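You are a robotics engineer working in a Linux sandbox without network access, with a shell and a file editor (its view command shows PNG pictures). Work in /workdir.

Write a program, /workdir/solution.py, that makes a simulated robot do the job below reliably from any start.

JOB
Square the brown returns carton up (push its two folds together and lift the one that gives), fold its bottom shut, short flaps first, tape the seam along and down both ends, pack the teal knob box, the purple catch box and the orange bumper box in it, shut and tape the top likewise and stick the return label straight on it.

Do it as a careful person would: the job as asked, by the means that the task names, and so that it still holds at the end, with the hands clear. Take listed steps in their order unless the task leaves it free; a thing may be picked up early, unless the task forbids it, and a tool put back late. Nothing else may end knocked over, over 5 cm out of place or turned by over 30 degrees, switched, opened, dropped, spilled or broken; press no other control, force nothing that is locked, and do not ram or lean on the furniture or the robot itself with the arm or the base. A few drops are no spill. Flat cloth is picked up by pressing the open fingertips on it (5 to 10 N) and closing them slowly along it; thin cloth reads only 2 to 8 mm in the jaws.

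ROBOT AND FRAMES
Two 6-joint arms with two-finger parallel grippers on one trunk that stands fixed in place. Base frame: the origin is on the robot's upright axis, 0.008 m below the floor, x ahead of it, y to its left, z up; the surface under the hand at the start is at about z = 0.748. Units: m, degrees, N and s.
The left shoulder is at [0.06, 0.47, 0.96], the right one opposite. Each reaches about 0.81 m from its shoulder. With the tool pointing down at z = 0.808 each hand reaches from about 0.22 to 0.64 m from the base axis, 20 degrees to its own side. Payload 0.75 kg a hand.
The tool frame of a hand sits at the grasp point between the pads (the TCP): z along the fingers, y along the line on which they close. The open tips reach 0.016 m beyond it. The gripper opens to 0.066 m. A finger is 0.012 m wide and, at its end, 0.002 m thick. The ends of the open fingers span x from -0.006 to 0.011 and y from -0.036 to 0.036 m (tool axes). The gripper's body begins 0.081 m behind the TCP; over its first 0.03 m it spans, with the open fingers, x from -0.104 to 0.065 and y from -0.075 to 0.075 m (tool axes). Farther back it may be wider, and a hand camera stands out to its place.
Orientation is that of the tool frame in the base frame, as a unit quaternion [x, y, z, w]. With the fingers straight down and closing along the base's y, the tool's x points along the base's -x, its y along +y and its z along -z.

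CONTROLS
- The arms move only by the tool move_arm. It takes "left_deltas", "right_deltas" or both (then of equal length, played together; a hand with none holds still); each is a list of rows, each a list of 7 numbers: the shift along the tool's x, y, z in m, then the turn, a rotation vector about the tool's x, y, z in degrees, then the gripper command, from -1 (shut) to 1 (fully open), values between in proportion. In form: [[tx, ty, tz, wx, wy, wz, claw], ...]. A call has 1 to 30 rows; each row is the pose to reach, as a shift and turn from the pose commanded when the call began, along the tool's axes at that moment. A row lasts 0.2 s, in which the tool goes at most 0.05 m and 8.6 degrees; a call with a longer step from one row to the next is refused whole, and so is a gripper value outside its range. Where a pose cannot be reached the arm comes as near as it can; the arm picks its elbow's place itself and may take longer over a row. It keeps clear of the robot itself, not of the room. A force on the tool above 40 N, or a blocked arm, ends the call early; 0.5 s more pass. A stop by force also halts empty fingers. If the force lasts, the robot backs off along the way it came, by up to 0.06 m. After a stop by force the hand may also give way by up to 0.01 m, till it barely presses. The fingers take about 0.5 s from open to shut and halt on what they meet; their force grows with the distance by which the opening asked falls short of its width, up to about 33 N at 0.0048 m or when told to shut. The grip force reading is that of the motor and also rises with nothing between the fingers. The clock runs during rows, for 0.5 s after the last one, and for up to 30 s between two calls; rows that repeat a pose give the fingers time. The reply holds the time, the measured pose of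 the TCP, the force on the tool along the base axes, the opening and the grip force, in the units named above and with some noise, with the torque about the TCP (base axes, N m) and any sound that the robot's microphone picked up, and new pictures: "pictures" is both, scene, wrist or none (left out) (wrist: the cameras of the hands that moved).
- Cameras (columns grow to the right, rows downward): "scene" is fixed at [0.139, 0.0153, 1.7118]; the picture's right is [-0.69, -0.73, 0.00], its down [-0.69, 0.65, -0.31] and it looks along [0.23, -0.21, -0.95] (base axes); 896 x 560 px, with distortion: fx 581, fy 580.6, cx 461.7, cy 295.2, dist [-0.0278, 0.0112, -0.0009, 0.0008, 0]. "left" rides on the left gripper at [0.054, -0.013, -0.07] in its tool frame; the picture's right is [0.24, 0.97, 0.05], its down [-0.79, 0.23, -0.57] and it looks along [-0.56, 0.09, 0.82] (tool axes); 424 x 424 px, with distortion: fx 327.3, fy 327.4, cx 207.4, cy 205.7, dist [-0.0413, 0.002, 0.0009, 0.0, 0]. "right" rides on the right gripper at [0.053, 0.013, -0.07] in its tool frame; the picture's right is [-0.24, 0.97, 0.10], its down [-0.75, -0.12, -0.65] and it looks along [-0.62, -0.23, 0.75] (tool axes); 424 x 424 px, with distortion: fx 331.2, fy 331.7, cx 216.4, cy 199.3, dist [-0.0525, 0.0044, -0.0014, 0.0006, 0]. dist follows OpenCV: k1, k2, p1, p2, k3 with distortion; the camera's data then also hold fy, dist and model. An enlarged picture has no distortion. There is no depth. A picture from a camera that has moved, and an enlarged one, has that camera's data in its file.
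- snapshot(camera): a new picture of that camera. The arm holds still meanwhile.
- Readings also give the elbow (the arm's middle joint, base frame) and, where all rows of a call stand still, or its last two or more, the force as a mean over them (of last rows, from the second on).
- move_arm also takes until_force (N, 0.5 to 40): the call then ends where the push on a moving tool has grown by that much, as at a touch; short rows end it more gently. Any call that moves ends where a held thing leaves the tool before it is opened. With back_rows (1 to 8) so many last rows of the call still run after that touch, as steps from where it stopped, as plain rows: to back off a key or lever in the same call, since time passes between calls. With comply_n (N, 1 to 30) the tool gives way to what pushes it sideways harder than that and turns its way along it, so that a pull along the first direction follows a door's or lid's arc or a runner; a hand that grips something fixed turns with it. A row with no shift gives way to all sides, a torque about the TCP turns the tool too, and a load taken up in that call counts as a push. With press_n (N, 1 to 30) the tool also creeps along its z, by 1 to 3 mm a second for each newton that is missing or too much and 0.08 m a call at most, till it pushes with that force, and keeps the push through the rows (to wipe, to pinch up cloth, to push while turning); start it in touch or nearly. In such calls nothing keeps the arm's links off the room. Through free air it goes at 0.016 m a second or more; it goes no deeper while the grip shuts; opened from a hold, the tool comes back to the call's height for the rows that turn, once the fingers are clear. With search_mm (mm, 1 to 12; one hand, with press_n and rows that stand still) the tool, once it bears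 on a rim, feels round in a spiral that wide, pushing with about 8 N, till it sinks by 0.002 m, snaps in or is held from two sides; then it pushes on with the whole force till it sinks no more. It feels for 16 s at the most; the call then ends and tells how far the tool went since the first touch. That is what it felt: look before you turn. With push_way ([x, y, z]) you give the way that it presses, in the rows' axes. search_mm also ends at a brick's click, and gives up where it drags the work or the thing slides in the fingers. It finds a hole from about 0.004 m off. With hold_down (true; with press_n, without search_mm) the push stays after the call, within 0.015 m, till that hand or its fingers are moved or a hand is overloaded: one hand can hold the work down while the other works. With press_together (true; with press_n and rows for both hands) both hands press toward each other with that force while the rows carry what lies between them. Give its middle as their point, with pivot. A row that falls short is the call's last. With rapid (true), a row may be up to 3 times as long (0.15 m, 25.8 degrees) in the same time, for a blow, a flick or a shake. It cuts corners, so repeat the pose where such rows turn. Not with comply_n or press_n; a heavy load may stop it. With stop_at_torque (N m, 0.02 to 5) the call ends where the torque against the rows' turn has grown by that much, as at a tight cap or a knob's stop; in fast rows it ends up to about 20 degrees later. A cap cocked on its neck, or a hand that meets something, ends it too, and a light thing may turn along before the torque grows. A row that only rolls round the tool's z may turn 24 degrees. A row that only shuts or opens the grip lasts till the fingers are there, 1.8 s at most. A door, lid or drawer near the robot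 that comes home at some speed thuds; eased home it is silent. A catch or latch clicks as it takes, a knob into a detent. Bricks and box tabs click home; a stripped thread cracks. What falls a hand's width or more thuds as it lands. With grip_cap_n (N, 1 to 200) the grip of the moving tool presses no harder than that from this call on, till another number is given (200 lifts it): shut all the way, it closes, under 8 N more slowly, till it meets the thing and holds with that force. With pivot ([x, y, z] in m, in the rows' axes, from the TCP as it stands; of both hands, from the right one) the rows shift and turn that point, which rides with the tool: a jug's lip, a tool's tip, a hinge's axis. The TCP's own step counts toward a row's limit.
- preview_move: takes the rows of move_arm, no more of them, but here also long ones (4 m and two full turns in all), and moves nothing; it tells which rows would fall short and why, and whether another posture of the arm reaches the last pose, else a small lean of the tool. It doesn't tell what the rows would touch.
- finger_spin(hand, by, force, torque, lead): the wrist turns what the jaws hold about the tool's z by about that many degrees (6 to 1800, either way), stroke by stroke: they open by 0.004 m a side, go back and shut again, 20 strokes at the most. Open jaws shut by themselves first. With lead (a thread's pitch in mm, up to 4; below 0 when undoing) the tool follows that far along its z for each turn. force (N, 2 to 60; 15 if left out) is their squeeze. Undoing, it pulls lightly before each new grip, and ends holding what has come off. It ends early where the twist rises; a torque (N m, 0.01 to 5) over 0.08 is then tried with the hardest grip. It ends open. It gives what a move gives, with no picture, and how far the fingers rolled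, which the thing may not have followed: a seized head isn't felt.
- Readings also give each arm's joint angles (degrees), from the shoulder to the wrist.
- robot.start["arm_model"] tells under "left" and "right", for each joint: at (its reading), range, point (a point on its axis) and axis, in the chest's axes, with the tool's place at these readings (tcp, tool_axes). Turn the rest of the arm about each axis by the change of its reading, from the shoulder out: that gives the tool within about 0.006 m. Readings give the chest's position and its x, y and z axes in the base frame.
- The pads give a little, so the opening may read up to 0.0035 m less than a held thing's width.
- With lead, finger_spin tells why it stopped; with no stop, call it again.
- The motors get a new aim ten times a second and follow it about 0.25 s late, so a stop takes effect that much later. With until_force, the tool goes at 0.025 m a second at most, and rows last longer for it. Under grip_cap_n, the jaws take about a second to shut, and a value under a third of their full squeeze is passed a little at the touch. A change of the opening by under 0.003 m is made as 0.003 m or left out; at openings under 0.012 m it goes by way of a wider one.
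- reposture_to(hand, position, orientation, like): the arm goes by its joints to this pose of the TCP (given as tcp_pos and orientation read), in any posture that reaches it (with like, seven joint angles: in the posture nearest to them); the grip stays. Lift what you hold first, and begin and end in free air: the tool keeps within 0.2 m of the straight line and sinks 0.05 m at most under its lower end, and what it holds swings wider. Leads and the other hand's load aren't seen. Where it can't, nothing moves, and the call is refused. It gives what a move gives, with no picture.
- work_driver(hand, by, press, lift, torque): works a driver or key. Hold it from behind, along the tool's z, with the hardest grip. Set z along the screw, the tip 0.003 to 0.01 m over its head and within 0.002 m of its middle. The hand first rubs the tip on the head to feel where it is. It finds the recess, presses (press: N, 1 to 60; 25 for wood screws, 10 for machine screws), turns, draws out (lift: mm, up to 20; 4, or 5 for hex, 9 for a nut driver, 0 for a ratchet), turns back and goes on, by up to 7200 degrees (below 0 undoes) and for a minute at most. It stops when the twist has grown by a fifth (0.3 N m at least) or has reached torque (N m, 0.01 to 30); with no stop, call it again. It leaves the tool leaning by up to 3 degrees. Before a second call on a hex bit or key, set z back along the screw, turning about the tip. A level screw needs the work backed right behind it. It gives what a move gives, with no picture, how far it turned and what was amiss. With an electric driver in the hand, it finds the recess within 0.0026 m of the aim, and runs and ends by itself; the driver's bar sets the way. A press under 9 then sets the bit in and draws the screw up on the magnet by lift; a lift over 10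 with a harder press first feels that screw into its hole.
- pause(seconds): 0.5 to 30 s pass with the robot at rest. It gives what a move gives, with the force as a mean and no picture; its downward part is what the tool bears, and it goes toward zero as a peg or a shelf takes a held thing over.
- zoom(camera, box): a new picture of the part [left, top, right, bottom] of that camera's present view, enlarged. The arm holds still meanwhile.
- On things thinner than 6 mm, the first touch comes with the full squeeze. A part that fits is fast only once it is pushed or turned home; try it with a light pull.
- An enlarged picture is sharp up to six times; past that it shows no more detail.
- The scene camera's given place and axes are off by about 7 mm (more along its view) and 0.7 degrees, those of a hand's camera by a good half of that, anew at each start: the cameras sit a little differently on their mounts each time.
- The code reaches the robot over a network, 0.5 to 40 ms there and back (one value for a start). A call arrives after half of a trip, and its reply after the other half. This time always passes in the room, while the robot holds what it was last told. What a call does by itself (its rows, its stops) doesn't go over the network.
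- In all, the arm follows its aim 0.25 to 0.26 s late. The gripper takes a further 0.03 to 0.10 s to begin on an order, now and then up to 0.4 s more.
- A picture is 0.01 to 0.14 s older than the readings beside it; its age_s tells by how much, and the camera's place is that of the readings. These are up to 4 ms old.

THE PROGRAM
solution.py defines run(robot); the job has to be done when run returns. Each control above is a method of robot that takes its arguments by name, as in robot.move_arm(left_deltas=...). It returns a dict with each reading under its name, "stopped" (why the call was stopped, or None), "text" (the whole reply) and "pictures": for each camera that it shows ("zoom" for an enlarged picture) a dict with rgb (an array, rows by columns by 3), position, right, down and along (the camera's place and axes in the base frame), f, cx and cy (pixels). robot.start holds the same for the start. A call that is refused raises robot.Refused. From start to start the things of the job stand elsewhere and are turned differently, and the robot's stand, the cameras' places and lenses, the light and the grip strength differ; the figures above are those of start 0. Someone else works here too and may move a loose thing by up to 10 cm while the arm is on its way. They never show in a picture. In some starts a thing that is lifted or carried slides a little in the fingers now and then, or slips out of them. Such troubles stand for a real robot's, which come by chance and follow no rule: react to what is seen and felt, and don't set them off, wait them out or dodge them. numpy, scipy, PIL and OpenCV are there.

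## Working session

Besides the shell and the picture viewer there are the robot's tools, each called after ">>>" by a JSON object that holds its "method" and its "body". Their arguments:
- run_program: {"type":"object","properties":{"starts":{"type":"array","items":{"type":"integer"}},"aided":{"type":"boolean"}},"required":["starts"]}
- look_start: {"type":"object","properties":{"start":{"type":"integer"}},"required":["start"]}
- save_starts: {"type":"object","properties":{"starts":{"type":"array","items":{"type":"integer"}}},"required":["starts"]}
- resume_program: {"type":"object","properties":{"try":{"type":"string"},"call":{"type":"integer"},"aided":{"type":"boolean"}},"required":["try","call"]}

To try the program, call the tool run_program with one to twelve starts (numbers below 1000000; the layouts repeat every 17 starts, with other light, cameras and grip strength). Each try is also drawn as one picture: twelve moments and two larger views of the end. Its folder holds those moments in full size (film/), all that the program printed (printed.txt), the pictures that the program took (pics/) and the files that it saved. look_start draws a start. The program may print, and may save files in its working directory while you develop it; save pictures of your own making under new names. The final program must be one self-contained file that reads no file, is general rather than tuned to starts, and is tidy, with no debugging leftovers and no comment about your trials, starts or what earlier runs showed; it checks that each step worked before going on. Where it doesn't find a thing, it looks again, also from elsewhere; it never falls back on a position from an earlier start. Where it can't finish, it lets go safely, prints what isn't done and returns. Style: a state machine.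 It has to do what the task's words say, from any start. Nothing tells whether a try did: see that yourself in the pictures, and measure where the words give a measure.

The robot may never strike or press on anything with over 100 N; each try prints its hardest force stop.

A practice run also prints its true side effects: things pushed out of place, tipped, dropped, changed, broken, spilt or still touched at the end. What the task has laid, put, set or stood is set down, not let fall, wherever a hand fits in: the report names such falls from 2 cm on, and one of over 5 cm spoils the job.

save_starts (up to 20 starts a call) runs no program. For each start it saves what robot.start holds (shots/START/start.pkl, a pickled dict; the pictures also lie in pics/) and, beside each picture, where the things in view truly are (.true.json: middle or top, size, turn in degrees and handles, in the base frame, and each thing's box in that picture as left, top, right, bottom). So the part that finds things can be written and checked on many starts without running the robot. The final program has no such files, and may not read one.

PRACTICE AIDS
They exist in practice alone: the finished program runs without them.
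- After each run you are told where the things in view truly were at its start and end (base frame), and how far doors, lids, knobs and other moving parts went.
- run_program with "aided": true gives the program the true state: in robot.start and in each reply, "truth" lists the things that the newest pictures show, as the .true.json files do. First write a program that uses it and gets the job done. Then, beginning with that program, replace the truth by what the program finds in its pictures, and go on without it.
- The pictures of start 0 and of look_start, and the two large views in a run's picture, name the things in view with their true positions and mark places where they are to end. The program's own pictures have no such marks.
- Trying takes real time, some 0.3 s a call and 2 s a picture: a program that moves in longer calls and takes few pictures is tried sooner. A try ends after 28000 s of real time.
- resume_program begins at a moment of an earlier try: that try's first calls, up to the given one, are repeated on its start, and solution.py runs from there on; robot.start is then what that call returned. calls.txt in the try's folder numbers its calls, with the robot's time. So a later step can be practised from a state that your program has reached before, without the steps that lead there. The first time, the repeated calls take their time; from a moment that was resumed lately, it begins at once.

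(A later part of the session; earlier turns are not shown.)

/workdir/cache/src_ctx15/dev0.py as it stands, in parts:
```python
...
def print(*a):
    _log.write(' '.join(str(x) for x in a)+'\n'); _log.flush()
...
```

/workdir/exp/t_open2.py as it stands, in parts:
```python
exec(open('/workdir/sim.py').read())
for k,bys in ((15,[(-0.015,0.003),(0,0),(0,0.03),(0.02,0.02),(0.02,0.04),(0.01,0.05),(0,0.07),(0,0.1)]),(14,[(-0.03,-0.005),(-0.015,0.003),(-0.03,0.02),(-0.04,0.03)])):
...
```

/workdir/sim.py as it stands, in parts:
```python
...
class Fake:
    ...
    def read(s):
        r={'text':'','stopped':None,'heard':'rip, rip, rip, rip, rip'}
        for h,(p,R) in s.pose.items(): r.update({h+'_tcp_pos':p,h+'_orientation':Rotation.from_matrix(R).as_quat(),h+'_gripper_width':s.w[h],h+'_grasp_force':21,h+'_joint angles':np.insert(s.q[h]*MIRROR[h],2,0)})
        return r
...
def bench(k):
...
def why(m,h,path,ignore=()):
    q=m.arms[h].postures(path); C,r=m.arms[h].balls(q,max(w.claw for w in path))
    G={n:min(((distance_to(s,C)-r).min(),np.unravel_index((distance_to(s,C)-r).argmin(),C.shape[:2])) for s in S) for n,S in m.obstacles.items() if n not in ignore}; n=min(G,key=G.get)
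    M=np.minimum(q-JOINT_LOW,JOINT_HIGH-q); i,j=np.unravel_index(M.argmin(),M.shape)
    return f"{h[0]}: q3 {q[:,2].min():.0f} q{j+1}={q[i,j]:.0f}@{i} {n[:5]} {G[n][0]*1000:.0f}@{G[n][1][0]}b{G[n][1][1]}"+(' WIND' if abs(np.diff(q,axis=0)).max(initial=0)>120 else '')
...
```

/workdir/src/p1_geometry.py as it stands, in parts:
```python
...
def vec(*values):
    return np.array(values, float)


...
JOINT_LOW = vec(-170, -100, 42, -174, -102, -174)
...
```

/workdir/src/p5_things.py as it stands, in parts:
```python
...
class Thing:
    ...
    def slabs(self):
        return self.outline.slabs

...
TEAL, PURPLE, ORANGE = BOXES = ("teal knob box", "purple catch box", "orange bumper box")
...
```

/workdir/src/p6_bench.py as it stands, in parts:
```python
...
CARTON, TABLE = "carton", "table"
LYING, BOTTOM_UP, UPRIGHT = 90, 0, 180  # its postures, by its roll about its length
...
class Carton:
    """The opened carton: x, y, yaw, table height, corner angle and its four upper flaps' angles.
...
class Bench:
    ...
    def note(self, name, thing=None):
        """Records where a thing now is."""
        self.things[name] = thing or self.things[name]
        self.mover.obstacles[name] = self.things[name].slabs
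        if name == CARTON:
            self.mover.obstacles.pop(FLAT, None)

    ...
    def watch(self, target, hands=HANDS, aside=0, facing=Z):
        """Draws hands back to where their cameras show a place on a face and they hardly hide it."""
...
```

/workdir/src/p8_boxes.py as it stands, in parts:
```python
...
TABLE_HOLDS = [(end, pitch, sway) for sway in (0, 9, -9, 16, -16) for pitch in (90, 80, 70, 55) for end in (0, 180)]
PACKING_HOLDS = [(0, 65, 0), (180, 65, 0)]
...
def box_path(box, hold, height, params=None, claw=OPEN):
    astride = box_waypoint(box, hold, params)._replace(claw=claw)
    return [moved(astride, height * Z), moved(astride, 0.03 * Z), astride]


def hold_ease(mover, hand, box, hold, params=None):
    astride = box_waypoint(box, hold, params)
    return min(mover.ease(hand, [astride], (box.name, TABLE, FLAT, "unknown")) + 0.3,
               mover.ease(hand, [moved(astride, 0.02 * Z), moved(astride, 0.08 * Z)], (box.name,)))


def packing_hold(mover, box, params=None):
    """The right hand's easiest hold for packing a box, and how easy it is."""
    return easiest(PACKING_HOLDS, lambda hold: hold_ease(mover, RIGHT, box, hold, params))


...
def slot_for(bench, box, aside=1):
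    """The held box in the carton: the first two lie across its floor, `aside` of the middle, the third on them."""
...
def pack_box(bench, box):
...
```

View /workdir/v/a.jpg

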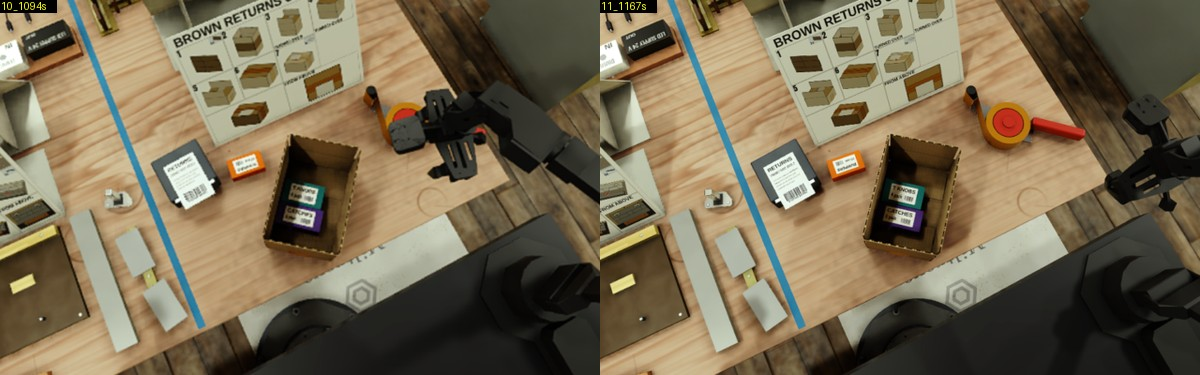

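```bash
cd /workdir && tail -62 runs/098_start523/calls.txt | cut -c1-90 | awk '{printf "%s | ", $0} NR%3==0{print ""}'; ls runs/098_start523
```

```text
441 1002.1 s reposture_to | 442 1003.1 s move_arm | 443 1004.4 s move_arm | 
444 1005.1 s reposture_to | 445 1006.0 s move_arm | 446 1007.4 s move_arm | 
447 1011.2 s move_arm | 448 1011.2 s zoom | 449 1011.2 s snapshot | 
450 1011.2 s snapshot | 451 1031.7 s move_arm | 452 1032.4 s reposture_to | 
453 1033.4 s move_arm | 454 1034.7 s move_arm | 455 1035.4 s reposture_to | 
456 1036.3 s move_arm | 457 1037.6 s move_arm | 458 1041.5 s move_arm | 
459 1041.5 s zoom | 460 1041.5 s snapshot | 461 1041.5 s snapshot | 
462 1063.0 s move_arm | 463 1063.7 s reposture_to | 464 1064.6 s move_arm | 
465 1065.9 s move_arm | 466 1066.7 s reposture_to | 467 1067.6 s move_arm | 
468 1068.9 s move_arm | 469 1072.7 s move_arm | 470 1072.8 s zoom | 
471 1072.8 s snapshot | 472 1072.8 s snapshot | 473 1094.3 s move_arm | 
474 1095.0 s reposture_to | 475 1096.0 s move_arm | 476 1097.3 s move_arm | 
477 1098.0 s reposture_to | 478 1099.0 s move_arm | 479 1100.3 s move_arm | 
480 1104.1 s move_arm | 481 1104.1 s zoom | 482 1104.2 s snapshot | 
483 1104.2 s snapshot | 484 1125.4 s move_arm | 485 1126.2 s reposture_to | 
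486 1127.1 s move_arm | 487 1128.4 s move_arm | 488 1129.1 s reposture_to | 
489 1130.0 s move_arm | 490 1131.4 s move_arm | 491 1135.2 s move_arm | 
492 1135.2 s zoom | 493 1135.3 s snapshot | 494 1135.3 s snapshot | 
495 1157.4 s move_arm | 496 1158.1 s reposture_to | 497 1159.0 s move_arm | 
498 1160.3 s move_arm | 499 1161.1 s reposture_to | 500 1162.0 s move_arm | 
501 1163.3 s move_arm | 502 1166.8 s move_arm | calls.txt
film
film.png
pics
printed.txt
solution.py
```

```bash
cd /workdir && cat > exp/t_523.py <<'EOF'
exec(open('/workdir/sim.py').read())
import traceback, multiprocessing as mp
def LOG(*a):
    if a[0] in('shift','reach'): OUT.append(' '.join(str(np.round(x,2)) if not isinstance(x,(str,list)) else str(x) for x in a))
def one(arg):
    global OUT; OUT=[]
    x,y,yaw=arg
    b=bench(13); m=b.mover
    b.note(CARTON,Carton(UPRIGHT,vec(0.438,-0.147,-40,b.table,90,0,0,0,0)))
    for n in (TEAL,PURPLE):
        t=b.things[n]; t.hold=PACKING_HOLDS[0]; t.params=slot_for(b,t); b.note(n)
    o=b.things[ORANGE]; o.params=np.r_[x,y,yaw,o.params[3:]]; b.note(ORANGE)
    b.watch(b.things[CARTON].centre)
    OUT.append(f"handy {packing_hold(m,o)[1]:.2f}")
    try: pack_box(b,o); OUT.append('ok')
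    except Exception as e: OUT.append('FAIL '+' < '.join(f.name for f in traceback.extract_tb(e.__traceback__)[:0:-1])+repr(e))
    return arg,OUT
with mp.Pool(6) as P:
    for r in P.map(one,[(0.6,-0.059,83),(0.602,-0.062,82),(0.597,-0.057,84),(0.603,-0.057,83),(0.6,-0.063,81),(0.598,-0.061,85)]): print(*r)
EOF
time python3 - < exp/t_523.py
```

```text
(0.6, -0.059, 83) ['handy -3.97', "shift orange bumper box [-0.   -0.22  0.    0.    0.  ] 0.72 ['right']", 'reach right [ 36.37  60.5   38.65   3.45  55.65 -45.1 ]', 'FAIL travel < approach < pick_box < shift_box < pack_boxSetback("a place is beyond the right arm\'s reach")']
(0.602, -0.062, 82) ['handy -3.97', "shift orange bumper box [-0.   -0.22  0.    0.    0.  ] 0.95 ['right']", 'reach right [ 36.17  60.36  38.91   3.04  55.47 -44.15]', 'FAIL travel < approach < pick_box < shift_box < pack_boxSetback("a place is beyond the right arm\'s reach")']
(0.597, -0.057, 84) ['handy -3.97', "shift orange bumper box [ 0.01 -0.22  0.    0.    0.  ] 0.75 ['right']", 'reach right [ 36.54  60.09  39.45   3.89  55.3  -46.12]', 'FAIL travel < approach < pick_box < shift_box < pack_boxSetback("a place is beyond the right arm\'s reach")']
(0.603, -0.057, 83) ['handy -3.97', "shift orange bumper box [-0.   -0.22  0.    0.    0.  ] 0.79 ['right']", 'reach right [ 36.35  62.02  35.62   3.4   57.15 -45.01]', 'FAIL travel < approach < pick_box < shift_box < pack_boxSetback("a place is beyond the right arm\'s reach")']
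(0.6, -0.063, 81) ['handy -3.97', "shift orange bumper box [ 0.01 -0.21  0.    0.    0.  ] 0.72 ['right']", 'reach right [ 36.37  59.45  40.71   2.45  54.53 -42.77]', 'FAIL travel < approach < pick_box < shift_box < pack_boxSetback("a place is beyond the right arm\'s reach")']
(0.598, -0.061, 85) ['handy -3.97', "shift orange bumper box [-0.   -0.22  0.    0.    0.  ] 0.66 ['right']", 'reach right [ 36.01  59.58  40.46   4.71  54.92 -48.  ]', 'FAIL travel < approach < pick_box < shift_box < pack_boxSetback("a place is beyond the right arm\'s reach")']
real	0m47.090s
user	1m32.279s
sys	0m0.208s
```

```bash
cd /workdir && ls runs/098_start523/film | tr '\n' ' '; grep -n reposture runs/098_start523/calls.txt | sed -n 3,6p; ls runs/098_start523/pics | wc -l; cat PIC; python3 - <<'EOF'
exec(open('/workdir/sim.py').read())
b=bench(13); m=b.mover
b.note(CARTON,Carton(UPRIGHT,vec(0.438,-0.147,-40,b.table,90,0,0,0,0)))
for n in (TEAL,PURPLE):
    t=b.things[n]; t.hold=PACKING_HOLDS[0]; t.params=slot_for(b,t); b.note(n)
o=b.things[ORANGE]; o.params=np.r_[0.6,-0.059,83,o.params[3:]]; b.note(ORANGE)
R=sorted(((hold_ease(m,h,o,hold),h,hold) for h in HANDS for hold in TABLE_HOLDS+[(e+d,p,s) for e in (0,180) for d in (0,-15,15) for p in (55,42,30) for s in (0,16,-16)]),reverse=True)
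for e,h,hold in R[:8]: print(round(e,2),h,hold,why(m,h,box_path(o,hold,0.08),(ORANGE,TABLE)))
print([(round(e,2),h,hold) for e,h,hold in R if hold in TABLE_HOLDS][:3], JOINT_LOW)
print([b.things[n].slabs[0].half for n in BOXES])
EOF
```

```text
00_0s.png 01_27s.png 02_105s.png 03_139s.png 04_196s.png 05_281s.png 06_351s.png 07_492s.png 08_620s.png 09_768s.png 10_1094s.png 11_1167s.png 347:347 768.7 s reposture_to
350:350 771.7 s reposture_to
397:397 879.7 s reposture_to
400:400 882.7 s reposture_to
334
#!/usr/bin/env python3
# PIC run call... : paths of the pictures taken by these calls
import sys,glob
r=glob.glob('/workdir/runs/'+sys.argv[1].replace('_','_start'))[0]
pics=[p for p in sorted(glob.glob(r+'/pics/*.png'),key=lambda p:int(p.split('/')[-1].split('_')[0])) if '/000_' not in p]
calls=[int(l.split()[0]) for l in open(r+'/calls.txt') if l.split()[3] in('snapshot','zoom')]
print(*[pics[calls.index(int(c))] for c in sys.argv[2:]])
-1.14 right (0, 70, 16) r: q3 37 q3=37@0 carto -22@2b13
-1.42 left (195, 30, -16) l: q3 31 q3=31@2 retur -26@2b11
-1.51 right (0, 42, 0) r: q3 40 q2=71@2 carto -23@2b23
-1.66 right (0, 30, 0) r: q3 46 q2=71@2 carto -28@2b22
-1.75 right (-15, 30, -16) r: q3 38 q2=75@2 carto -27@2b21
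-1.94 right (-15, 30, 16) r: q3 75 q2=59@2 carto -34@2b22
-2.06 right (-15, 42, -16) r: q3 24 q3=24@2 carto -32@2b21
-2.06 right (-15, 55, 0) r: q3 41 q3=41@0 carto -34@2b13
[(np.float64(-1.14), 'right', (0, 70, 16)), (np.float64(-2.17), 'right', (0, 55, 16)), (np.float64(-2.17), 'right', (0, 55, 16))] [-170. -100.   42. -174. -102. -174.]
[array([0.047, 0.027, 0.019]), array([0.052, 0.026, 0.018]), array([0.042, 0.024, 0.016])]
```

```bash
cd /workdir && python3 ed.py box_outline Thing things_of_the_job 2>&1 | head -120; grep -n "^def \|^class " src/p5_things.py | tr '\n' ' '
```

```text
class Thing:
    """Something on the table: its model, where it was last seen and how it is found.

    `top` is the height of its plainest edges, `yaws` the ways it may be turned, `hue` its
    colour if it is told by that, `enough` how well the views must show it, `least_x` the least x
    at which it is looked for and `stray` how far from where it was last seen.
    """

    def __init__(self, name, model, top, yaws, hue=None, enough=0.42, least_x=0.17, stray=0.25):
        self.name, self.model, self.top, self.yaws, self.hue = name, model, top, yaws, hue
        self.enough, self.least_x, self.stray = enough, least_x, stray
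        self.params = None

    @property
    def pose(self):
        return pose_of(self.params)

    @property
    def outline(self):
        return self.model(self.params)

    @property
    def slabs(self):
        return self.outline.slabs

    def guesses(self, views, table, others):
        """Likely parameters, from sliding the outline over the whole table at each yaw."""
        plan = plan_view(views, table + self.top)
        field = cv2.resize(edge_field(plan, 1), None, fx=0.5, fy=0.5, interpolation=cv2.INTER_AREA)
        spots = level_grid(PLAN_LOW - 0.0015, (1, 1), table, 0.003)[:field.shape[0], :field.shape[1]]
        allowed, scale = spots[..., 0] > self.least_x, 1
        for slab in others:
            allowed &= distance_to(slab, spots) > 0.008
        if self.params is not None:
            allowed &= np.linalg.norm(spots - self.pose[0], axis=2) < self.stray
            scale = self.params[4]
        areas = colour_patches(plan.rgb[::2, ::2], self.hue, allowed) if self.hue else [allowed]
        peaks = []
        for yaw in self.yaws:
            outline = self.model(vec(0, 0, yaw, 0, scale))
            level = (abs(outline.points[:, 2] - self.top) < 0.012) & (abs(outline.tangents[:, 2]) < 0.95)
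            reach = math.ceil(abs(outline.points[level, :2]).max() / 0.003)
            down, across, _ = outline.tangents[level].T
            kernel = np.zeros((2 * reach + 1, 2 * reach + 1, 2), np.float32)
            rows, columns = (outline.points[level, :2] / 0.003 + reach).round().astype(int).T
            kernel[rows, columns] = np.c_[across ** 2 - down ** 2, 2 * across * down]
            scores = sum(cv2.filter2D(field[..., i], -1, kernel[..., i]) for i in (0, 1))
            for area in areas:
                best = np.unravel_index(np.where(area, scores, -np.inf).argmax(), scores.shape)
                peaks.append((scores[best], vec(*spots[best][:2], yaw, table, scale)))
        guesses = []
        for _, guess in sorted(peaks, key=lambda peak: -peak[0]):
            if all(np.linalg.norm((guess - other)[:3] / (0.015, 0.015, 8)) > 1 for other in guesses):
                guesses.append(guess)
        return guesses[:max(len(areas), 4)]

    def find(self, views, table, others):
        """Updates the parameters from the views; tells how well they show the thing (0: not at all)."""
        fitter = Fitter(self.model, views, others)
        leeway = vec(0.01, 0.01, 4, 0, 0.05 if self.hue and self.params is None else 0)
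        fit = None if self.params is None else fitter.refine(self.params, leeway)
        if fit is None or fitter.support(fit) < 1.4 * self.enough:
            other = max((fitter.locate([guess], leeway, 0.02) for guess in self.guesses(views, table, others)),
                        key=fitter.support)
            if fit is None or fitter.support(other) > 1.15 * fitter.support(fit):
                fit = other
        LOG("find", self.name, fit, fitter.support(fit))
        if fitter.support(fit) < self.enough:
            return 0
        self.params = fit
        return fitter.support(fit)

def things_of_the_job():
    return {thing.name: thing for thing in (
        Thing(FLAT, rigid(flat_shape()), 0.008, np.arange(-135, -44, 1.2), enough=0.22, stray=0.14),
        Thing(GUN, rigid(assemble([GUN_SHAPE], GUN_HALF_THICKNESS * Z)), 0.052, range(-90, 91, 2), enough=0.26),
        Thing(LABEL, rigid(feeder_shape()), LABEL_HEIGHT, range(-60, 61, 3), enough=0.35, stray=0.14),
        Thing(GUIDE, rigid(sheet_outline(LEAFLET, (12, 40))), 0.002, np.arange(-25, 26, 1.2), enough=0.24,
              least_x=0.45),
        Thing(TEAL, scaled_box(vec(0.09, 0.052, 0.036)), 0.036, range(0, 180, 5), (178, 24)),
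        Thing(PURPLE, scaled_box(vec(0.1, 0.05, 0.034)), 0.034, range(0, 180, 5), (278, 36)),
        Thing(ORANGE, scaled_box(vec(0.08, 0.045, 0.03)), 0.03, range(0, 180, 5), (27, 18)))}

20:def pose_of(params): 24:def flat_shape(): 39:def feeder_shape(): 44:def gun_shape(): 59:def rigid(shape): 63:def scaled_box(size): 69:def tint(rgb, hue): 75:def colour_patches(rgb, hue, allowed): 84:class Thing: 162:def things_of_the_job(): 174:def table_height(points): 182:def table_edge(views, table, slabs): 
```

```bash
cd /workdir && ls runs | tail -15 && cmp solution.py cache/final_solution.py && wc solution.py && ls runs/098_start520 runs/098_start520/film && cat runs/098_start520/printed.txt | head -40
```

```text
097_start514
097_start516
097_start519
098_start520
098_start521
098_start522
098_start523
098_start524
098_start525
098_start526
098_start527
098_start530
098_start531
098_start533
098_start536
  2902  16977 142310 solution.py
runs/098_start520:
calls.txt
film
film.png
pics
printed.txt
solution.py

runs/098_start520/film:
00_0s.png
01_41s.png
02_111s.png
03_166s.png
04_271s.png
05_388s.png
06_487s.png
07_673s.png
08_922s.png
09_1137s.png
10_1330s.png
11_1500s.png
Setback in MAKE_ROOM: the fingers have come down on the teal knob box
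Setback in CREASE_SHORT: a short flap has sprung back
Setback in PACK: the fingers have come down on the teal knob box
Setback in CHECK_TAPE: some tape is missing
```

```bash
cd /workdir && wc -l src/*.py && cat src/p8_boxes.py
```

```text
   156 src/dev0.py
    86 src/harness.py
   219 src/p1_geometry.py
   395 src/p2_motion.py
   210 src/p3_cameras.py
   157 src/p4_fitting.py
   197 src/p5_things.py
   365 src/p6_bench.py
   552 src/p7_carton.py
   180 src/p8_boxes.py
   286 src/p9_tape.py
   119 src/p9b_label.py
   253 src/p9c_job.py
     6 src/q_run.py
  3181 total
# ---------------------------------------------------------------- moving and packing the boxes

# A hold on a box: the hand's azimuth from the box's length, its pitch and its lean to the side.
TABLE_HOLDS = [(end, pitch, sway) for sway in (0, 9, -9, 16, -16) for pitch in (90, 80, 70, 55) for end in (0, 180)]
PACKING_HOLDS = [(0, 65, 0), (180, 65, 0)]
PACKED_END = 0.048  # along the carton; a box beyond it would keep the far flap from being creased
FINGER_ROOM = 0.007  # between two packed boxes
BOX_LIFT = 0.048  # that takes a box clear of the others
HAND_ROOM = 0.05  # between the carton and a box, for that to be picked up


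def box_waypoint(box, hold, params=None):
    """The open hand astride a box, a little beyond its middle if it leans."""
    body, = box.model(box.params if params is None else params).slabs
    end, pitch, sway = hold
    local = (body.half[0] - 0.032) * (pitch < 70) * heading(end) + (body.half[2] - 0.015) * Z
    return Waypoint(body.centre + body.axes @ local, body.axes @ aim(end, pitch) @ turn(0, sway), OPEN)


def box_path(box, hold, height, params=None, claw=OPEN):
    astride = box_waypoint(box, hold, params)._replace(claw=claw)
    return [moved(astride, height * Z), moved(astride, 0.03 * Z), astride]


def hold_ease(mover, hand, box, hold, params=None):
    astride = box_waypoint(box, hold, params)
    return min(mover.ease(hand, [astride], (box.name, TABLE, FLAT, "unknown")) + 0.3,
               mover.ease(hand, [moved(astride, 0.02 * Z), moved(astride, 0.08 * Z)], (box.name,)))


def packing_hold(mover, box, params=None):
    """The right hand's easiest hold for packing a box, and how easy it is."""
    return easiest(PACKING_HOLDS, lambda hold: hold_ease(mover, RIGHT, box, hold, params))


def pick_box(bench, hand, box, choose_hold):
    """Grips a box and lifts it just clear of the others."""
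    mover = bench.mover
    bench.approach(box.name, lambda: {hand: box_path(box, choose_hold(), 0.06)})
    hold = choose_hold()
    require(hold_ease(mover, hand, box, hold) > -0.1, f"the {box.name} has come to lie out of the {hand} hand's reach")
    astride, (body,) = box_waypoint(box, hold), box.slabs
    mover.travel(**{hand: box_path(box, hold, 0.06)})
    mover.go(0.05, 2, **{hand: [moved(astride, 0.03 * Z), astride]})
    LOG("  astride", mover.error(hand))
    require(mover.error(hand)[2] < 0.01, f"the fingers have come down on the {box.name}")
    mover.grip(hand, SHUT, 6, grip_cap_n=14)
    centres = body.centre + np.outer((-0.6, 0, 0.6), body.half[0] * body.axes[:, 0])
    local = (centres - astride.place) @ astride.axes
    box.hold = hold
    bench.lift(hand, Cargo(box.name, 2 * body.half[1], 1, np.c_[local, [0.03] * 3], local[1]), BOX_LIFT)


def set_box_down(bench, hand, box, params):
    """Lowers the held box to where `params` have it, and rises clear of it."""
    mover = bench.mover
    down = box_waypoint(box, box.hold, params)._replace(claw=SHUT)
    mover.check_hold(hand)
    mover.go(0.06, 2, **{hand: [moved(down, BOX_LIFT * Z), down]})
    TRACE(mover, bench, True, down.place)
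    require(mover.error(hand)[2] < 0.017, f"the {box.name} has come down on something")
    if mover.error(hand)[2] > 0.006:
        mover.shift(0.04, **{hand: -0.6 * mover.error(hand) * Z})
    mover.check_hold(hand)
    mover.grip(hand, claw_for(mover.opening(hand) + 0.006), 3, grip_cap_n=200)
    mover.arms[hand].cargo, box.params = EMPTY, params
    bench.note(box.name)
    mover.shift(0.08, **{hand: BOX_LIFT * Z})


def free_spot(bench, box, suits):
    """The nearest free spot for a box that `suits` rates as good, the hand to take it there, and how easy that is."""
    mover = bench.mover
    neighbours = bench.others(box.name, GUN) + [grown(slab, 0.04) for slab in bench.things[GUN].slabs]
    pick_ease = {(hand, hold): hold_ease(mover, hand, box, hold) for hold in TABLE_HOLDS for hand in HANDS}
    ways = [way for way, ease in pick_ease.items() if ease > min(max(pick_ease.values()) - 0.3, 0.4)]

    def best_way(params):
        return easiest(ways, lambda way: hold_ease(mover, way[0], box, way[1], params))

    def room(params):
        origin, axes = pose_of(params)
        points = origin + level_grid((-1, -1), (1.1, 1.1), 0, 0.4).reshape(-1, 3) * box.slabs[0].half @ axes.T
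        inside = min(cv2.pointPolygonTest(bench.own_area, (float(x), float(y)), True) for x, y, _ in points[::5])
        return min(1 + inside / 0.03, (points[:, 0].min() - bench.edge) / 0.01,
                   min(distance_to(slab, np.vstack([points, points + 0.075 * Z])).min() for slab in neighbours) / 0.012)

    spots = level_grid((-0.21, -0.45), (0.28, 0.22), 0, 0.015).reshape(-1, 3)
    moves = sorted(((*spot[:2], by, 0, 0) for spot in spots for by in range(-90, 91, 30)),
                   key=lambda move: math.hypot(move[0], move[1], move[2] / 2000))
    goal, ease = easiest((box.params + move for move in moves), room, suits, lambda params: best_way(params)[1])
    return goal, best_way(goal)[0][0], ease


def shift_box(bench, box, suits, least_ease=0.1):
    """Moves a box to the nearest free spot that `suits` rates as good; returns whether there is one."""
    mover = bench.mover
    goal, hand, ease = free_spot(bench, box, suits)
    LOG("shift", box.name, goal - box.params, ease, [hand])
    if ease < least_ease:
        return False
    pick_box(bench, hand, box, lambda: easiest(TABLE_HOLDS, lambda hold: hold_ease(mover, hand, box, hold),
                                               lambda hold: hold_ease(mover, hand, box, hold, goal))[0])
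    mover.travel(**{hand: box_path(box, box.hold, BOX_LIFT, goal, SHUT)})
    set_box_down(bench, hand, box, goal)
    return True


def clear_boxes(bench, slabs, names=BOXES):
    """Moves every box named that reaches into the slabs out of them, if possible to either side of the work."""
    for name in names:
        box = bench.things[name]

        def suits(params):
            gap = min(distance_to(slab, box.model(params).points).min() for slab in slabs)
            return min(0.3 + gap / 0.02, 0.36 + gap / 0.05, 0.4 if -0.37 < params[1] < -0.04 else 1)

        if name in bench.mover.obstacles and suits(box.params) < 0.3 and not shift_box(bench, box, suits):
            handed_on = shift_box(bench, box, lambda params: packing_hold(bench.mover, box, params)[1])
            require(handed_on and shift_box(bench, box, suits), f"there is no free spot for the {name}")


def put_box_back(bench, hand):
    box = bench.things[bench.mover.arms[hand].cargo.name]
    bench.mover.travel(**{hand: box_path(box, box.hold, BOX_LIFT, claw=SHUT)})
    set_box_down(bench, hand, box, box.params)


def slot_for(bench, box, aside=1):
    """The held box in the carton: the first two lie across its floor, `aside` of the middle, the third on them."""
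    carton = bench.things[CARTON]
    teal, purple = (bench.things[name].slabs[0].half for name in (TEAL, PURPLE))
    along, up = {TEAL: (PACKED_END - teal[1], 0.003),
                 PURPLE: (PACKED_END - 2 * teal[1] - FINGER_ROOM - purple[1], 0.007),
                 ORANGE: (-0.002, 2 * teal[2] + 0.003)}[box.name]
    middle = carton.top(aside * along, HALF_WIDTH - 0.009 - box.slabs[0].half[0])
    return vec(*middle[:2], carton.yaw + 90 - box.hold[0], bench.table + 2 * BOARD + up, box.params[4])


def entry_path(bench, box):
    """The way of the held box down the carton's middle, where the hand passes between the flaps' edges."""
    carton, slot = bench.things[CARTON], slot_for(bench, box, aside=0)
    down = box_waypoint(box, box.hold, slot)._replace(claw=SHUT)
    to_rim = carton.top(up=FLAP) - pose_of(slot)[0]
    return [moved(down, to_rim + 0.025 * Z), moved(down, to_rim - 0.02 * Z), moved(down, (to_rim[2] - 0.05) * Z),
            moved(down, BOX_LIFT * Z)]


def pack_box(bench, box):
    mover = bench.mover

    def handy(params=None):
        return packing_hold(mover, box, params)[1]

    def inside():
        return distance_to(bench.things[CARTON].footprint(0), box.pose[0]) < 0

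    if inside():  # it has slipped out of the fingers there, and lies in the carton unless it is seen beside it
        with contextlib.suppress(Setback):
            bench.look(box.name, step_back=True)
        if inside():
            return
    if handy() < 0.5 and not shift_box(bench, box, handy, 0.25):
        later = BOXES[BOXES.index(box.name) + 1:]
        in_the_way = {name: mover.obstacles.pop(name) for name in later}
        body, = box.model(free_spot(bench, box, handy)[0]).slabs
        mover.obstacles.update(in_the_way)
        clear_boxes(bench, [grown(body, 0.015)], later)
        require(shift_box(bench, box, handy), f"there is no free spot for the {box.name}")
    pick_box(bench, RIGHT, box, lambda: packing_hold(mover, box)[0])
    bench.look(CARTON, [LEFT], step_back=True)
    way_in = bench.approach(CARTON, lambda: {RIGHT: entry_path(bench, box)}, [LEFT])[RIGHT]
    mover.go(0.06, 2, right=way_in[:2])
    require(mover.error(RIGHT)[2] < 0.012, f"the {box.name} does not go into the carton")
    mover.go(0.06, right=way_in[2:])
    bench.glance(CARTON, [LEFT])
    set_box_down(bench, RIGHT, box, slot_for(bench, box))
    mover.go(0.08, right=[waypoint._replace(claw=mover.arms[RIGHT].claw) for waypoint in way_in[::-1]])
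```

View /workdir/runs/098_start520/film.png

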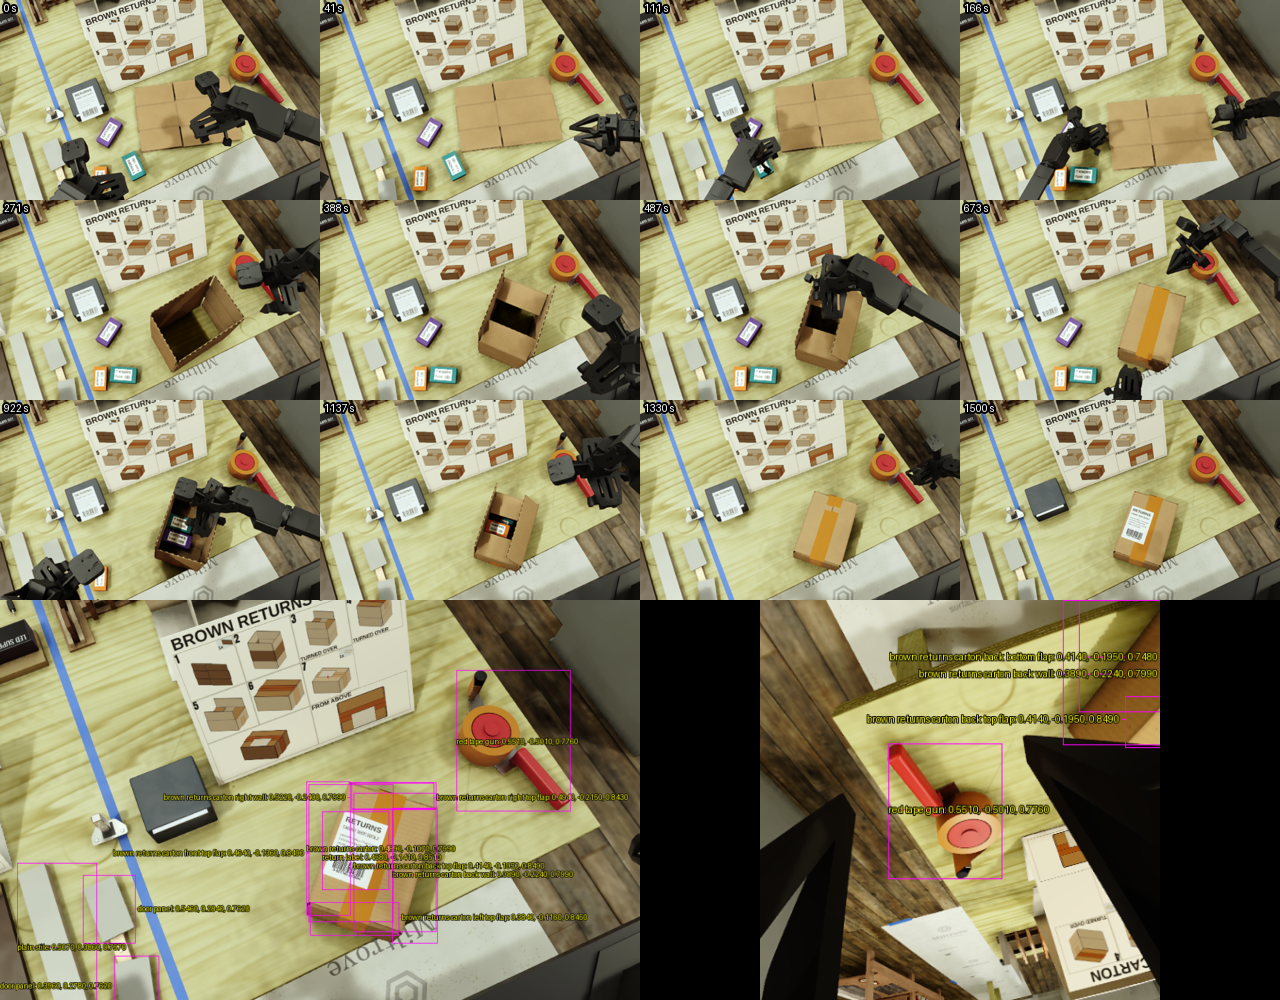

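```bash
cd /workdir && cat src/p9_tape.py
```

```text
# ---------------------------------------------------------------- taping

GUN_WEIGHT = 4.4
GUN_GRIP = vec(-0.044, -0.017, -0.014)  # where the fingertips take the handle
GUN_HANG = GUN_GRIP - (0.003, 0, 0)  # where they hold it once it hangs
GUN_CREEP = 0.007  # how far it has slid on in them by the time it is laid down
FIRM_TWIST, MOST_TWIST = 6, 16.5
TWIST_CREEP = 0.00065  # how far the hanging gun slides on for each degree of twist
TWIST_DRIFT = 0.00055  # how far its roller goes aside for each
GUN_BALLS = np.array([(x, -0.017, 0, 0.02) for x in (-0.135, -0.1, -0.065, -0.03)]
                     + [(*(GUN_ROLL + 0.028 * heading(way)), 0.032) for way in range(0, 360, 72)]
                     + [(0.11, -0.033, 0, 0.022)] + [(*(GUN_ROLLER + z * Z), 0.015) for z in (-0.016, 0.016)])
WALL = END_FACE + ROLLER_RADIUS
TAPE_DOWN = 0.053
END_SPOTS = (-0.011, -0.029, -0.047)
HANDIEST_SPOT = vec(0.345, -0.165, -33)  # x, y and yaw of the carton that suit both arms' reach best

# Lifted by its handle, the gun swings in the fingers until the handle meets the hand's camera.
GUN_IN_HAND = aim(0, 51).T
HELD_GUN = Cargo(GUN, 2 * GUN_HANDLE.half[1], GUN_WEIGHT,
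                 np.c_[(GUN_BALLS[:, :3] - GUN_HANG) @ GUN_IN_HAND.T, GUN_BALLS[:, 3]],
                 -GUN_IN_HAND @ GUN_HANG, GUN_IN_HAND @ (GUN_ROLLER - GUN_HANG), GUN_IN_HAND[:, 2])

# A stroke of the roller has stations (along, up, lean) on the way in, on the carton and on the
# way out, the force with which it bears (along, up), the rips that are heard if the tape takes
# and the spots (along, up) where the tape is then seen. Bearing on an end wall makes the gun
# twist in the jaws, so there the hand twists against that, by so many degrees with a weak grip.
Stroke = namedtuple("Stroke", "way_in run way_out force rips spots twist", defaults=[0])
UP_FAR_END = Stroke([(WALL + 0.035, -0.03, 0), (WALL + 0.02, -TAPE_DOWN, 0)],
                    [(WALL - 0.003, -TAPE_DOWN, 0), (WALL - 0.003, -0.006, 2)],
                    [(WALL + 0.005, 0, 3), (WALL, 0.032, 6)],
                    (-4.5, 0), 2, [(END_FACE + 0.001, up) for up in END_SPOTS], 12.5)
FAR_SEAM = Stroke([(0.097, 0.032, 8)], [(0.097, ROLLER_RADIUS, 8), (0.025, ROLLER_RADIUS, 8)], [(0.025, 0.034, 8)],
                  (0, -9), 2, [(along, 0.004) for along in (0.1, 0.08, 0.06, 0.04, 0.02)])
NEAR_SEAM = Stroke([(0.025, 0.034, 40)], [(0.03, ROLLER_RADIUS, 40), (-0.108, ROLLER_RADIUS, 52)],
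                   [(-0.112, 0.026, 56)],
                   (0, -10.5), 5, [(-along, 0.004) for along in (0, 0.02, 0.04, 0.06, 0.08, 0.1)])
DOWN_NEAR_END = Stroke([(-WALL - 0.02, 0.022, 56), (-WALL - 0.02, -0.016, 57)],
                       [(-WALL, -0.016, 58), (-WALL, -TAPE_DOWN - 0.007, 58)],
                       [(-WALL - 0.025, -TAPE_DOWN + 0.005, 55), (-WALL - 0.025, 0.02, 48), (-WALL, 0.06, 35)],
                       (4.5, 0), 2, [(-END_FACE - 0.001, up) for up in END_SPOTS], MOST_TWIST)
FIRST_HALF, SECOND_HALF = [UP_FAR_END, FAR_SEAM], [NEAR_SEAM, DOWN_NEAR_END]
STROKES = FIRST_HALF + SECOND_HALF


class Taping:
    """One side's strokes: those still to be made, and those made, by whether the tape was heard to take."""

    def __init__(self):
        self.to_do, self.taken, self.missed = STROKES.copy(), [], []


def roller_at(carton, along, up, lean, roller):
    """The hand's waypoint with the roller, given in its axes, at a place on the carton and the gun leaning back."""
    nose = sin(lean) * carton.along - cos(lean) * Z
    axes = np.column_stack([nose, np.cross(nose, carton.across), -carton.across]) @ GUN_IN_HAND.T
    return Waypoint(carton.top(along, 0, up) - axes @ roller, axes, SHUT, bend=1 if lean < 25 else -1)


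def roller_path(carton, strokes, roller=HELD_GUN.nose):
    return [roller_at(carton, *station, roller)
            for stroke in strokes for station in stroke.way_in + stroke.run + stroke.way_out]


def sight_gun(bench):
    """Looks how far the gun has swung in the fingers, which sets its roller aside."""
    arm = bench.mover.arms[RIGHT]
    place, axes = bench.mover.true_pose(RIGHT)

    def pose(params):
        gun_axes = axes @ to_matrix(np.r_[0, params[2:]]) @ GUN_IN_HAND
        return place - gun_axes @ (GUN_HANG + params[0] * X + params[1] * Z), gun_axes

    views = [bench.eyes.scene(bench.things[CARTON].top(), 0.3), bench.eyes.wrist(LEFT)]
    gun, arm.cargo = arm.cargo, EMPTY
    fitter = Fitter(lambda params: assemble([GUN_SHAPE], *pose(params)), list(map(bench.eyes.correct, views)),
                    bench.others())
    arm.cargo = gun
    swung, = fitter.search([vec(0, 0, swing, 0) for swing in range(-24, 13)], blur=0.002)
    fit = fitter.refine(swung, vec(0.003, 0.003, 2, 2))
    origin, gun_axes = pose(fit)
    aside = ((origin + gun_axes @ GUN_ROLLER - place) @ axes - gun.nose) @ gun.upside
    LOG("gun", fit, fitter.support(fit), aside)
    if fitter.support(fit) > 0.22:
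        arm.cargo = gun._replace(nose=gun.nose + aside * gun.upside)


def flap_holds(carton):
    """Ways for the open left fingertips to come down on both long flaps and press them shut."""
    for along, pitch in itertools.product((-0.04, -0.055, -0.07), (45, 40, 35)):
        yield [Waypoint(carton.top(along, 0, up), aim(carton.yaw - 12, pitch), claw, -press * Z) for up, claw, press in
               ((0.1, OPEN, 0), (0.045, OPEN, 0), (0.025, 0.6, 5), (0.004, 0.5, 13))]


def side_holds(carton):
    """Ways for the back of a left finger to press on the carton's top edge; its tip would pierce the board."""
    for swing, pitch in itertools.product((52, 47, 42), (19, 22)):
        down = Waypoint(carton.top(-0.02, 0.052, 0.005), aim(carton.yaw - swing, pitch, -90), SHUT,
                        -11 * Z - carton.along)
        yield [moved(down, 0.06 * Z + 0.02 * carton.across), moved(down, 0.01 * Z), down]


def best_left_hold(mover, carton, ways):
    return easiest(ways(carton), lambda path: mover.ease(LEFT, path, (FLAT, CARTON)))


def work_ease(mover, carton):
    """Rates a place for the standing carton by how easily the hands fold and tape it there."""
    arm = mover.arms[RIGHT]
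    cargo, arm.cargo = arm.cargo, EMPTY
    eases = [best_left_hold(mover, carton, ways)[1] for ways in (flap_holds, side_holds)]
    eases += [best_fold(mover, carton, side)[1] for side in (FAR_END, LEFT_SIDE)]
    arm.cargo = HELD_GUN
    eases += [mover.ease(RIGHT, roller_path(carton, half), (CARTON, GUN, *BOXES)) for half in (FIRST_HALF, SECOND_HALF)]
    arm.cargo = cargo
    return min(eases)


def work_spot(bench, posture):
    """The standing carton at a place where the hands can fold and tape it."""
    return nearest_stand(bench, HANDIEST_SPOT, posture, lambda place: [bearing(RIGHT, place) - 80],
                         lambda carton: [carton.footprint(HAND_ROOM)], functools.partial(work_ease, bench.mover))


def gun_path(mover, params):
    """From above the gun's handle down to the grip on it."""
    origin, axes = pose_of(params)
    grips = [Waypoint(origin + axes @ GUN_GRIP + GUN_HALF_THICKNESS * Z, aim(params[2] + twist, pitch), 0.5)
             for twist in (0, 6, -6) for pitch in (55, 62, 70, 78)]
    return easiest(([moved(grip, 0.1 * Z), moved(grip, 0.04 * Z), grip] for grip in grips),
                   lambda path: mover.ease(RIGHT, path, (GUN, TABLE, CARTON)))[0]


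def grip_gun(bench):
    mover = bench.mover
    mover.go(0.07, 2, **bench.approach(GUN, lambda: {RIGHT: gun_path(mover, bench.things[GUN].params)}))
    mover.grip(RIGHT, SHUT, 6, grip_cap_n=20)


def lift_gun(bench):
    """Lifts the gun in a grip that lets it swing onto its rest, then grips it with all force."""
    bench.lift(RIGHT, HELD_GUN, 0.09)
    bench.mover.grip(RIGHT, SHUT, grip_cap_n=200)


def lay_gun(bench, params):
    mover = bench.mover
    mover.arms[RIGHT].cargo = EMPTY
    path = gun_path(mover, slid(params, -GUN_CREEP * heading(params[2])))
    mover.arms[RIGHT].cargo = HELD_GUN
    lowering = [moved(path[-1], up * Z)._replace(claw=SHUT) for up in (0.06, 0.01, 0)]
    mover.travel(right=lowering)
    mover.go(0.07, 2, right=lowering)
    mover.arms[RIGHT].cargo, bench.things[GUN].params = EMPTY, params
    bench.note(GUN)
    mover.grip(RIGHT, path[-1].claw)
    mover.go(right=path[::-1])


def roll(bench, stroke, taping, attempt):
    """Feels for the carton with the roller and runs it through a stroke; returns whether the tape was heard to take.

    A stroke that has missed before is made with more twist, and then a little to either side.
    """
    mover, carton, arm = bench.mover, bench.things[CARTON], bench.mover.arms[RIGHT]
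    misses = taping.missed.count(stroke)
    angle = np.interp(mover.squeeze(RIGHT), (21, 27), (stroke.twist, FIRM_TWIST))
    angle = min(angle + 4 * misses, MOST_TWIST) if stroke.twist else 0
    twist = turn(2, -np.sign(stroke.force[0]) * angle)
    sideways = TWIST_DRIFT * angle + (0, 0, 0.008, -0.008)[misses % 4]
    force = stroke.force[0] * carton.along + stroke.force[1] * Z
    mover.sounds.clear()
    sight_gun(bench)
    way_in, run, way_out = ([roller_at(carton, *station, arm.cargo.nose + sideways * arm.cargo.upside)
                             for station in part]
                            for part in stroke[:3])
    if stroke == FAR_SEAM:  # the roller may have run over the edge
        way_in[0], run[0] = (moved(start, -0.014 * attempt * carton.along) for start in (way_in[0], run[0]))
    mover.go(0.06, right=way_in)
    off = -mover.error(RIGHT) * Z * bool(stroke.twist)
    mover.go(0.06, 0, right=[moved(run[0], off)])

    def bear_on(waypoints, speed):
        mover.go(speed, right=[Waypoint(each.place + off, each.axes @ twist, SHUT, force) for each in waypoints])

    for _ in range(8):
        bear_on(run[:1], 0.04)
        error, to_roller = mover.error(RIGHT), run[0].axes @ arm.cargo.nose
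        above = (error + off) @ (to_roller / to_roller[2] if stroke.twist else Z)
        LOG("  bear", vec((error + off) @ carton.across, above))
        lowest = -0.021 if stroke == NEAR_SEAM else -0.012
        if not lowest < above < 0.021:  # it has missed its place, or the carton has slid
            mover.go(0.06, 0, right=way_in[-1:] + way_out)
            return False
        rise = -0.7 * above if stroke.twist else error[2] + 0.003
        miss = rise * Z - 0.6 * (error + off) @ carton.across * carton.across
        off += miss
        if np.linalg.norm(miss) < 0.003 or off @ unit(force) > 0.027:
            break
    TRACE(mover, bench, True, carton.top())
    bear_on(run, 0.015)
    TRACE(mover, bench, True, carton.top())
    onto_top = stroke == DOWN_NEAR_END and (mover.error(RIGHT) - error) @ carton.along > 0.0035
    mover.go(0.06, 0, right=way_out)
    if stroke == UP_FAR_END:
        arm.cargo = arm.cargo._replace(nose=arm.cargo.nose + TWIST_CREEP * (angle - FIRM_TWIST) * unit(arm.cargo.nose))
    LOG("rips", mover.sounds.count("rip"), onto_top)
    taken = mover.sounds.count("rip") >= stroke.rips and not onto_top
    (taping.taken if taken else taping.missed).append(stroke)
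    return taken


def make_stroke(bench, stroke, taping):
    """Tries a stroke until the tape is heard to take or has twice failed to; returns whether it has taken."""
    mover, misses = bench.mover, len(taping.missed)
    for attempt in range(3):
        mover.go(0.06, 2, right=roller_path(bench.things[CARTON], [stroke], mover.arms[RIGHT].cargo.nose)[:1])
        mover.check_hold(RIGHT)
        if attempt:
            bench.glance(CARTON, [LEFT])
        taken = roll(bench, stroke, taping, attempt)
        if taken or len(taping.missed) == misses + 2:
            break
    return taken


def tape_seam(bench, taping):
    """Makes the strokes that are still to be made, while the left hand holds the carton."""
    mover = bench.mover
    mover.travel(right=roller_path(bench.things[CARTON], taping.to_do[:1]))
    ways = flap_holds if taping.to_do[0] in FIRST_HALF else side_holds
    hold = bench.approach(CARTON, lambda: {LEFT: best_left_hold(mover, bench.things[CARTON], ways)[0]})[LEFT]
    mover.go(0.05, 2, left=hold)
    require(mover.error(LEFT)[2] < 0.008, "the long flaps do not go down")
    bench.rivals = [bench.things[CARTON]]
    bench.note(CARTON, bench.things[CARTON].with_flaps(LONG_FLAPS, 90))
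    bench.glance(CARTON, [LEFT])
    for stroke in taping.to_do.copy():
        if stroke == NEAR_SEAM and ways is flap_holds:
            lifted, hold = moved(hold[-1], 0.04 * Z), best_left_hold(mover, bench.things[CARTON], side_holds)[0]
            mover.go(0.08, left=[lifted, *hold])
            mover.change_wrist(RIGHT, roller_path(bench.things[CARTON], SECOND_HALF, mover.arms[RIGHT].cargo.nose))
        taken, carton = make_stroke(bench, stroke, taping), bench.things[CARTON]
        if stroke == FAR_SEAM and not carton.taped:
            require(taken, "the tape has not taken")
            bench.note(CARTON, Carton(carton.posture, carton.params, taped=True))
        taping.to_do.remove(stroke)
    mover.go(0.08, left=hold[::-1])
    bench.rivals = []


def looks_bare(carton, views, along, up):
    """Whether all views of a spot on the seam's line show it in the colour that the board has to its sides."""
    spot = carton.top(along, 0, up)
    points = spot + np.multiply.outer([(-0.013, -0.006, 0.006, 0.013), (-0.055, -0.043, 0.043, 0.055)], carton.across)
    contrasts = []
    for view in views:
        seen = view.sees(points)
        if seen.any(1).all() and unit(view.place - spot) @ (Z if up > 0 else np.sign(along) * carton.along) > 0.3:
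            tone = np.log(sample(view.rgb, view.project(points)) + 10.0)
            tape, board = (np.median(tints[shown]) for tints, shown in zip(tone[..., 0] - tone[..., 2], seen))
            contrasts.append(abs(tape - board))
    SPOT(round(max(contrasts, default=-1), 2))
    return max(contrasts, default=1) < 0.22


def missing_strokes(bench, taping, patches):
    """Looks at the seam and at both ends; returns the strokes from the first to the last that has left no tape.

    Glare can hide tape, so a stroke that has twice been heard to take counts as done.
    After two patches, an end that is taped most of the way down will do.
    """
    views = []
    for aside in (0, -20, 20):
        carton = bench.things[CARTON]
        for hand, end, swing in ((RIGHT, 1, -55), (LEFT, -1, 15)):
            bench.watch(carton.top(end * END_FACE), [hand], swing + aside, end * carton.along)
        carton = bench.look(CARTON)
        views += bench.views
        bare = [index for index, stroke in enumerate(STROKES) if taping.taken.count(stroke) < 2
                for along, up in stroke.spots
                if (patches < 2 or up > END_SPOTS[-1]) and looks_bare(carton, views, along, up)]
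        LOG("bare", bare, SPOT())
        if not bare:
            return []
    return STROKES[bare[0]:bare[-1] + 1]
```

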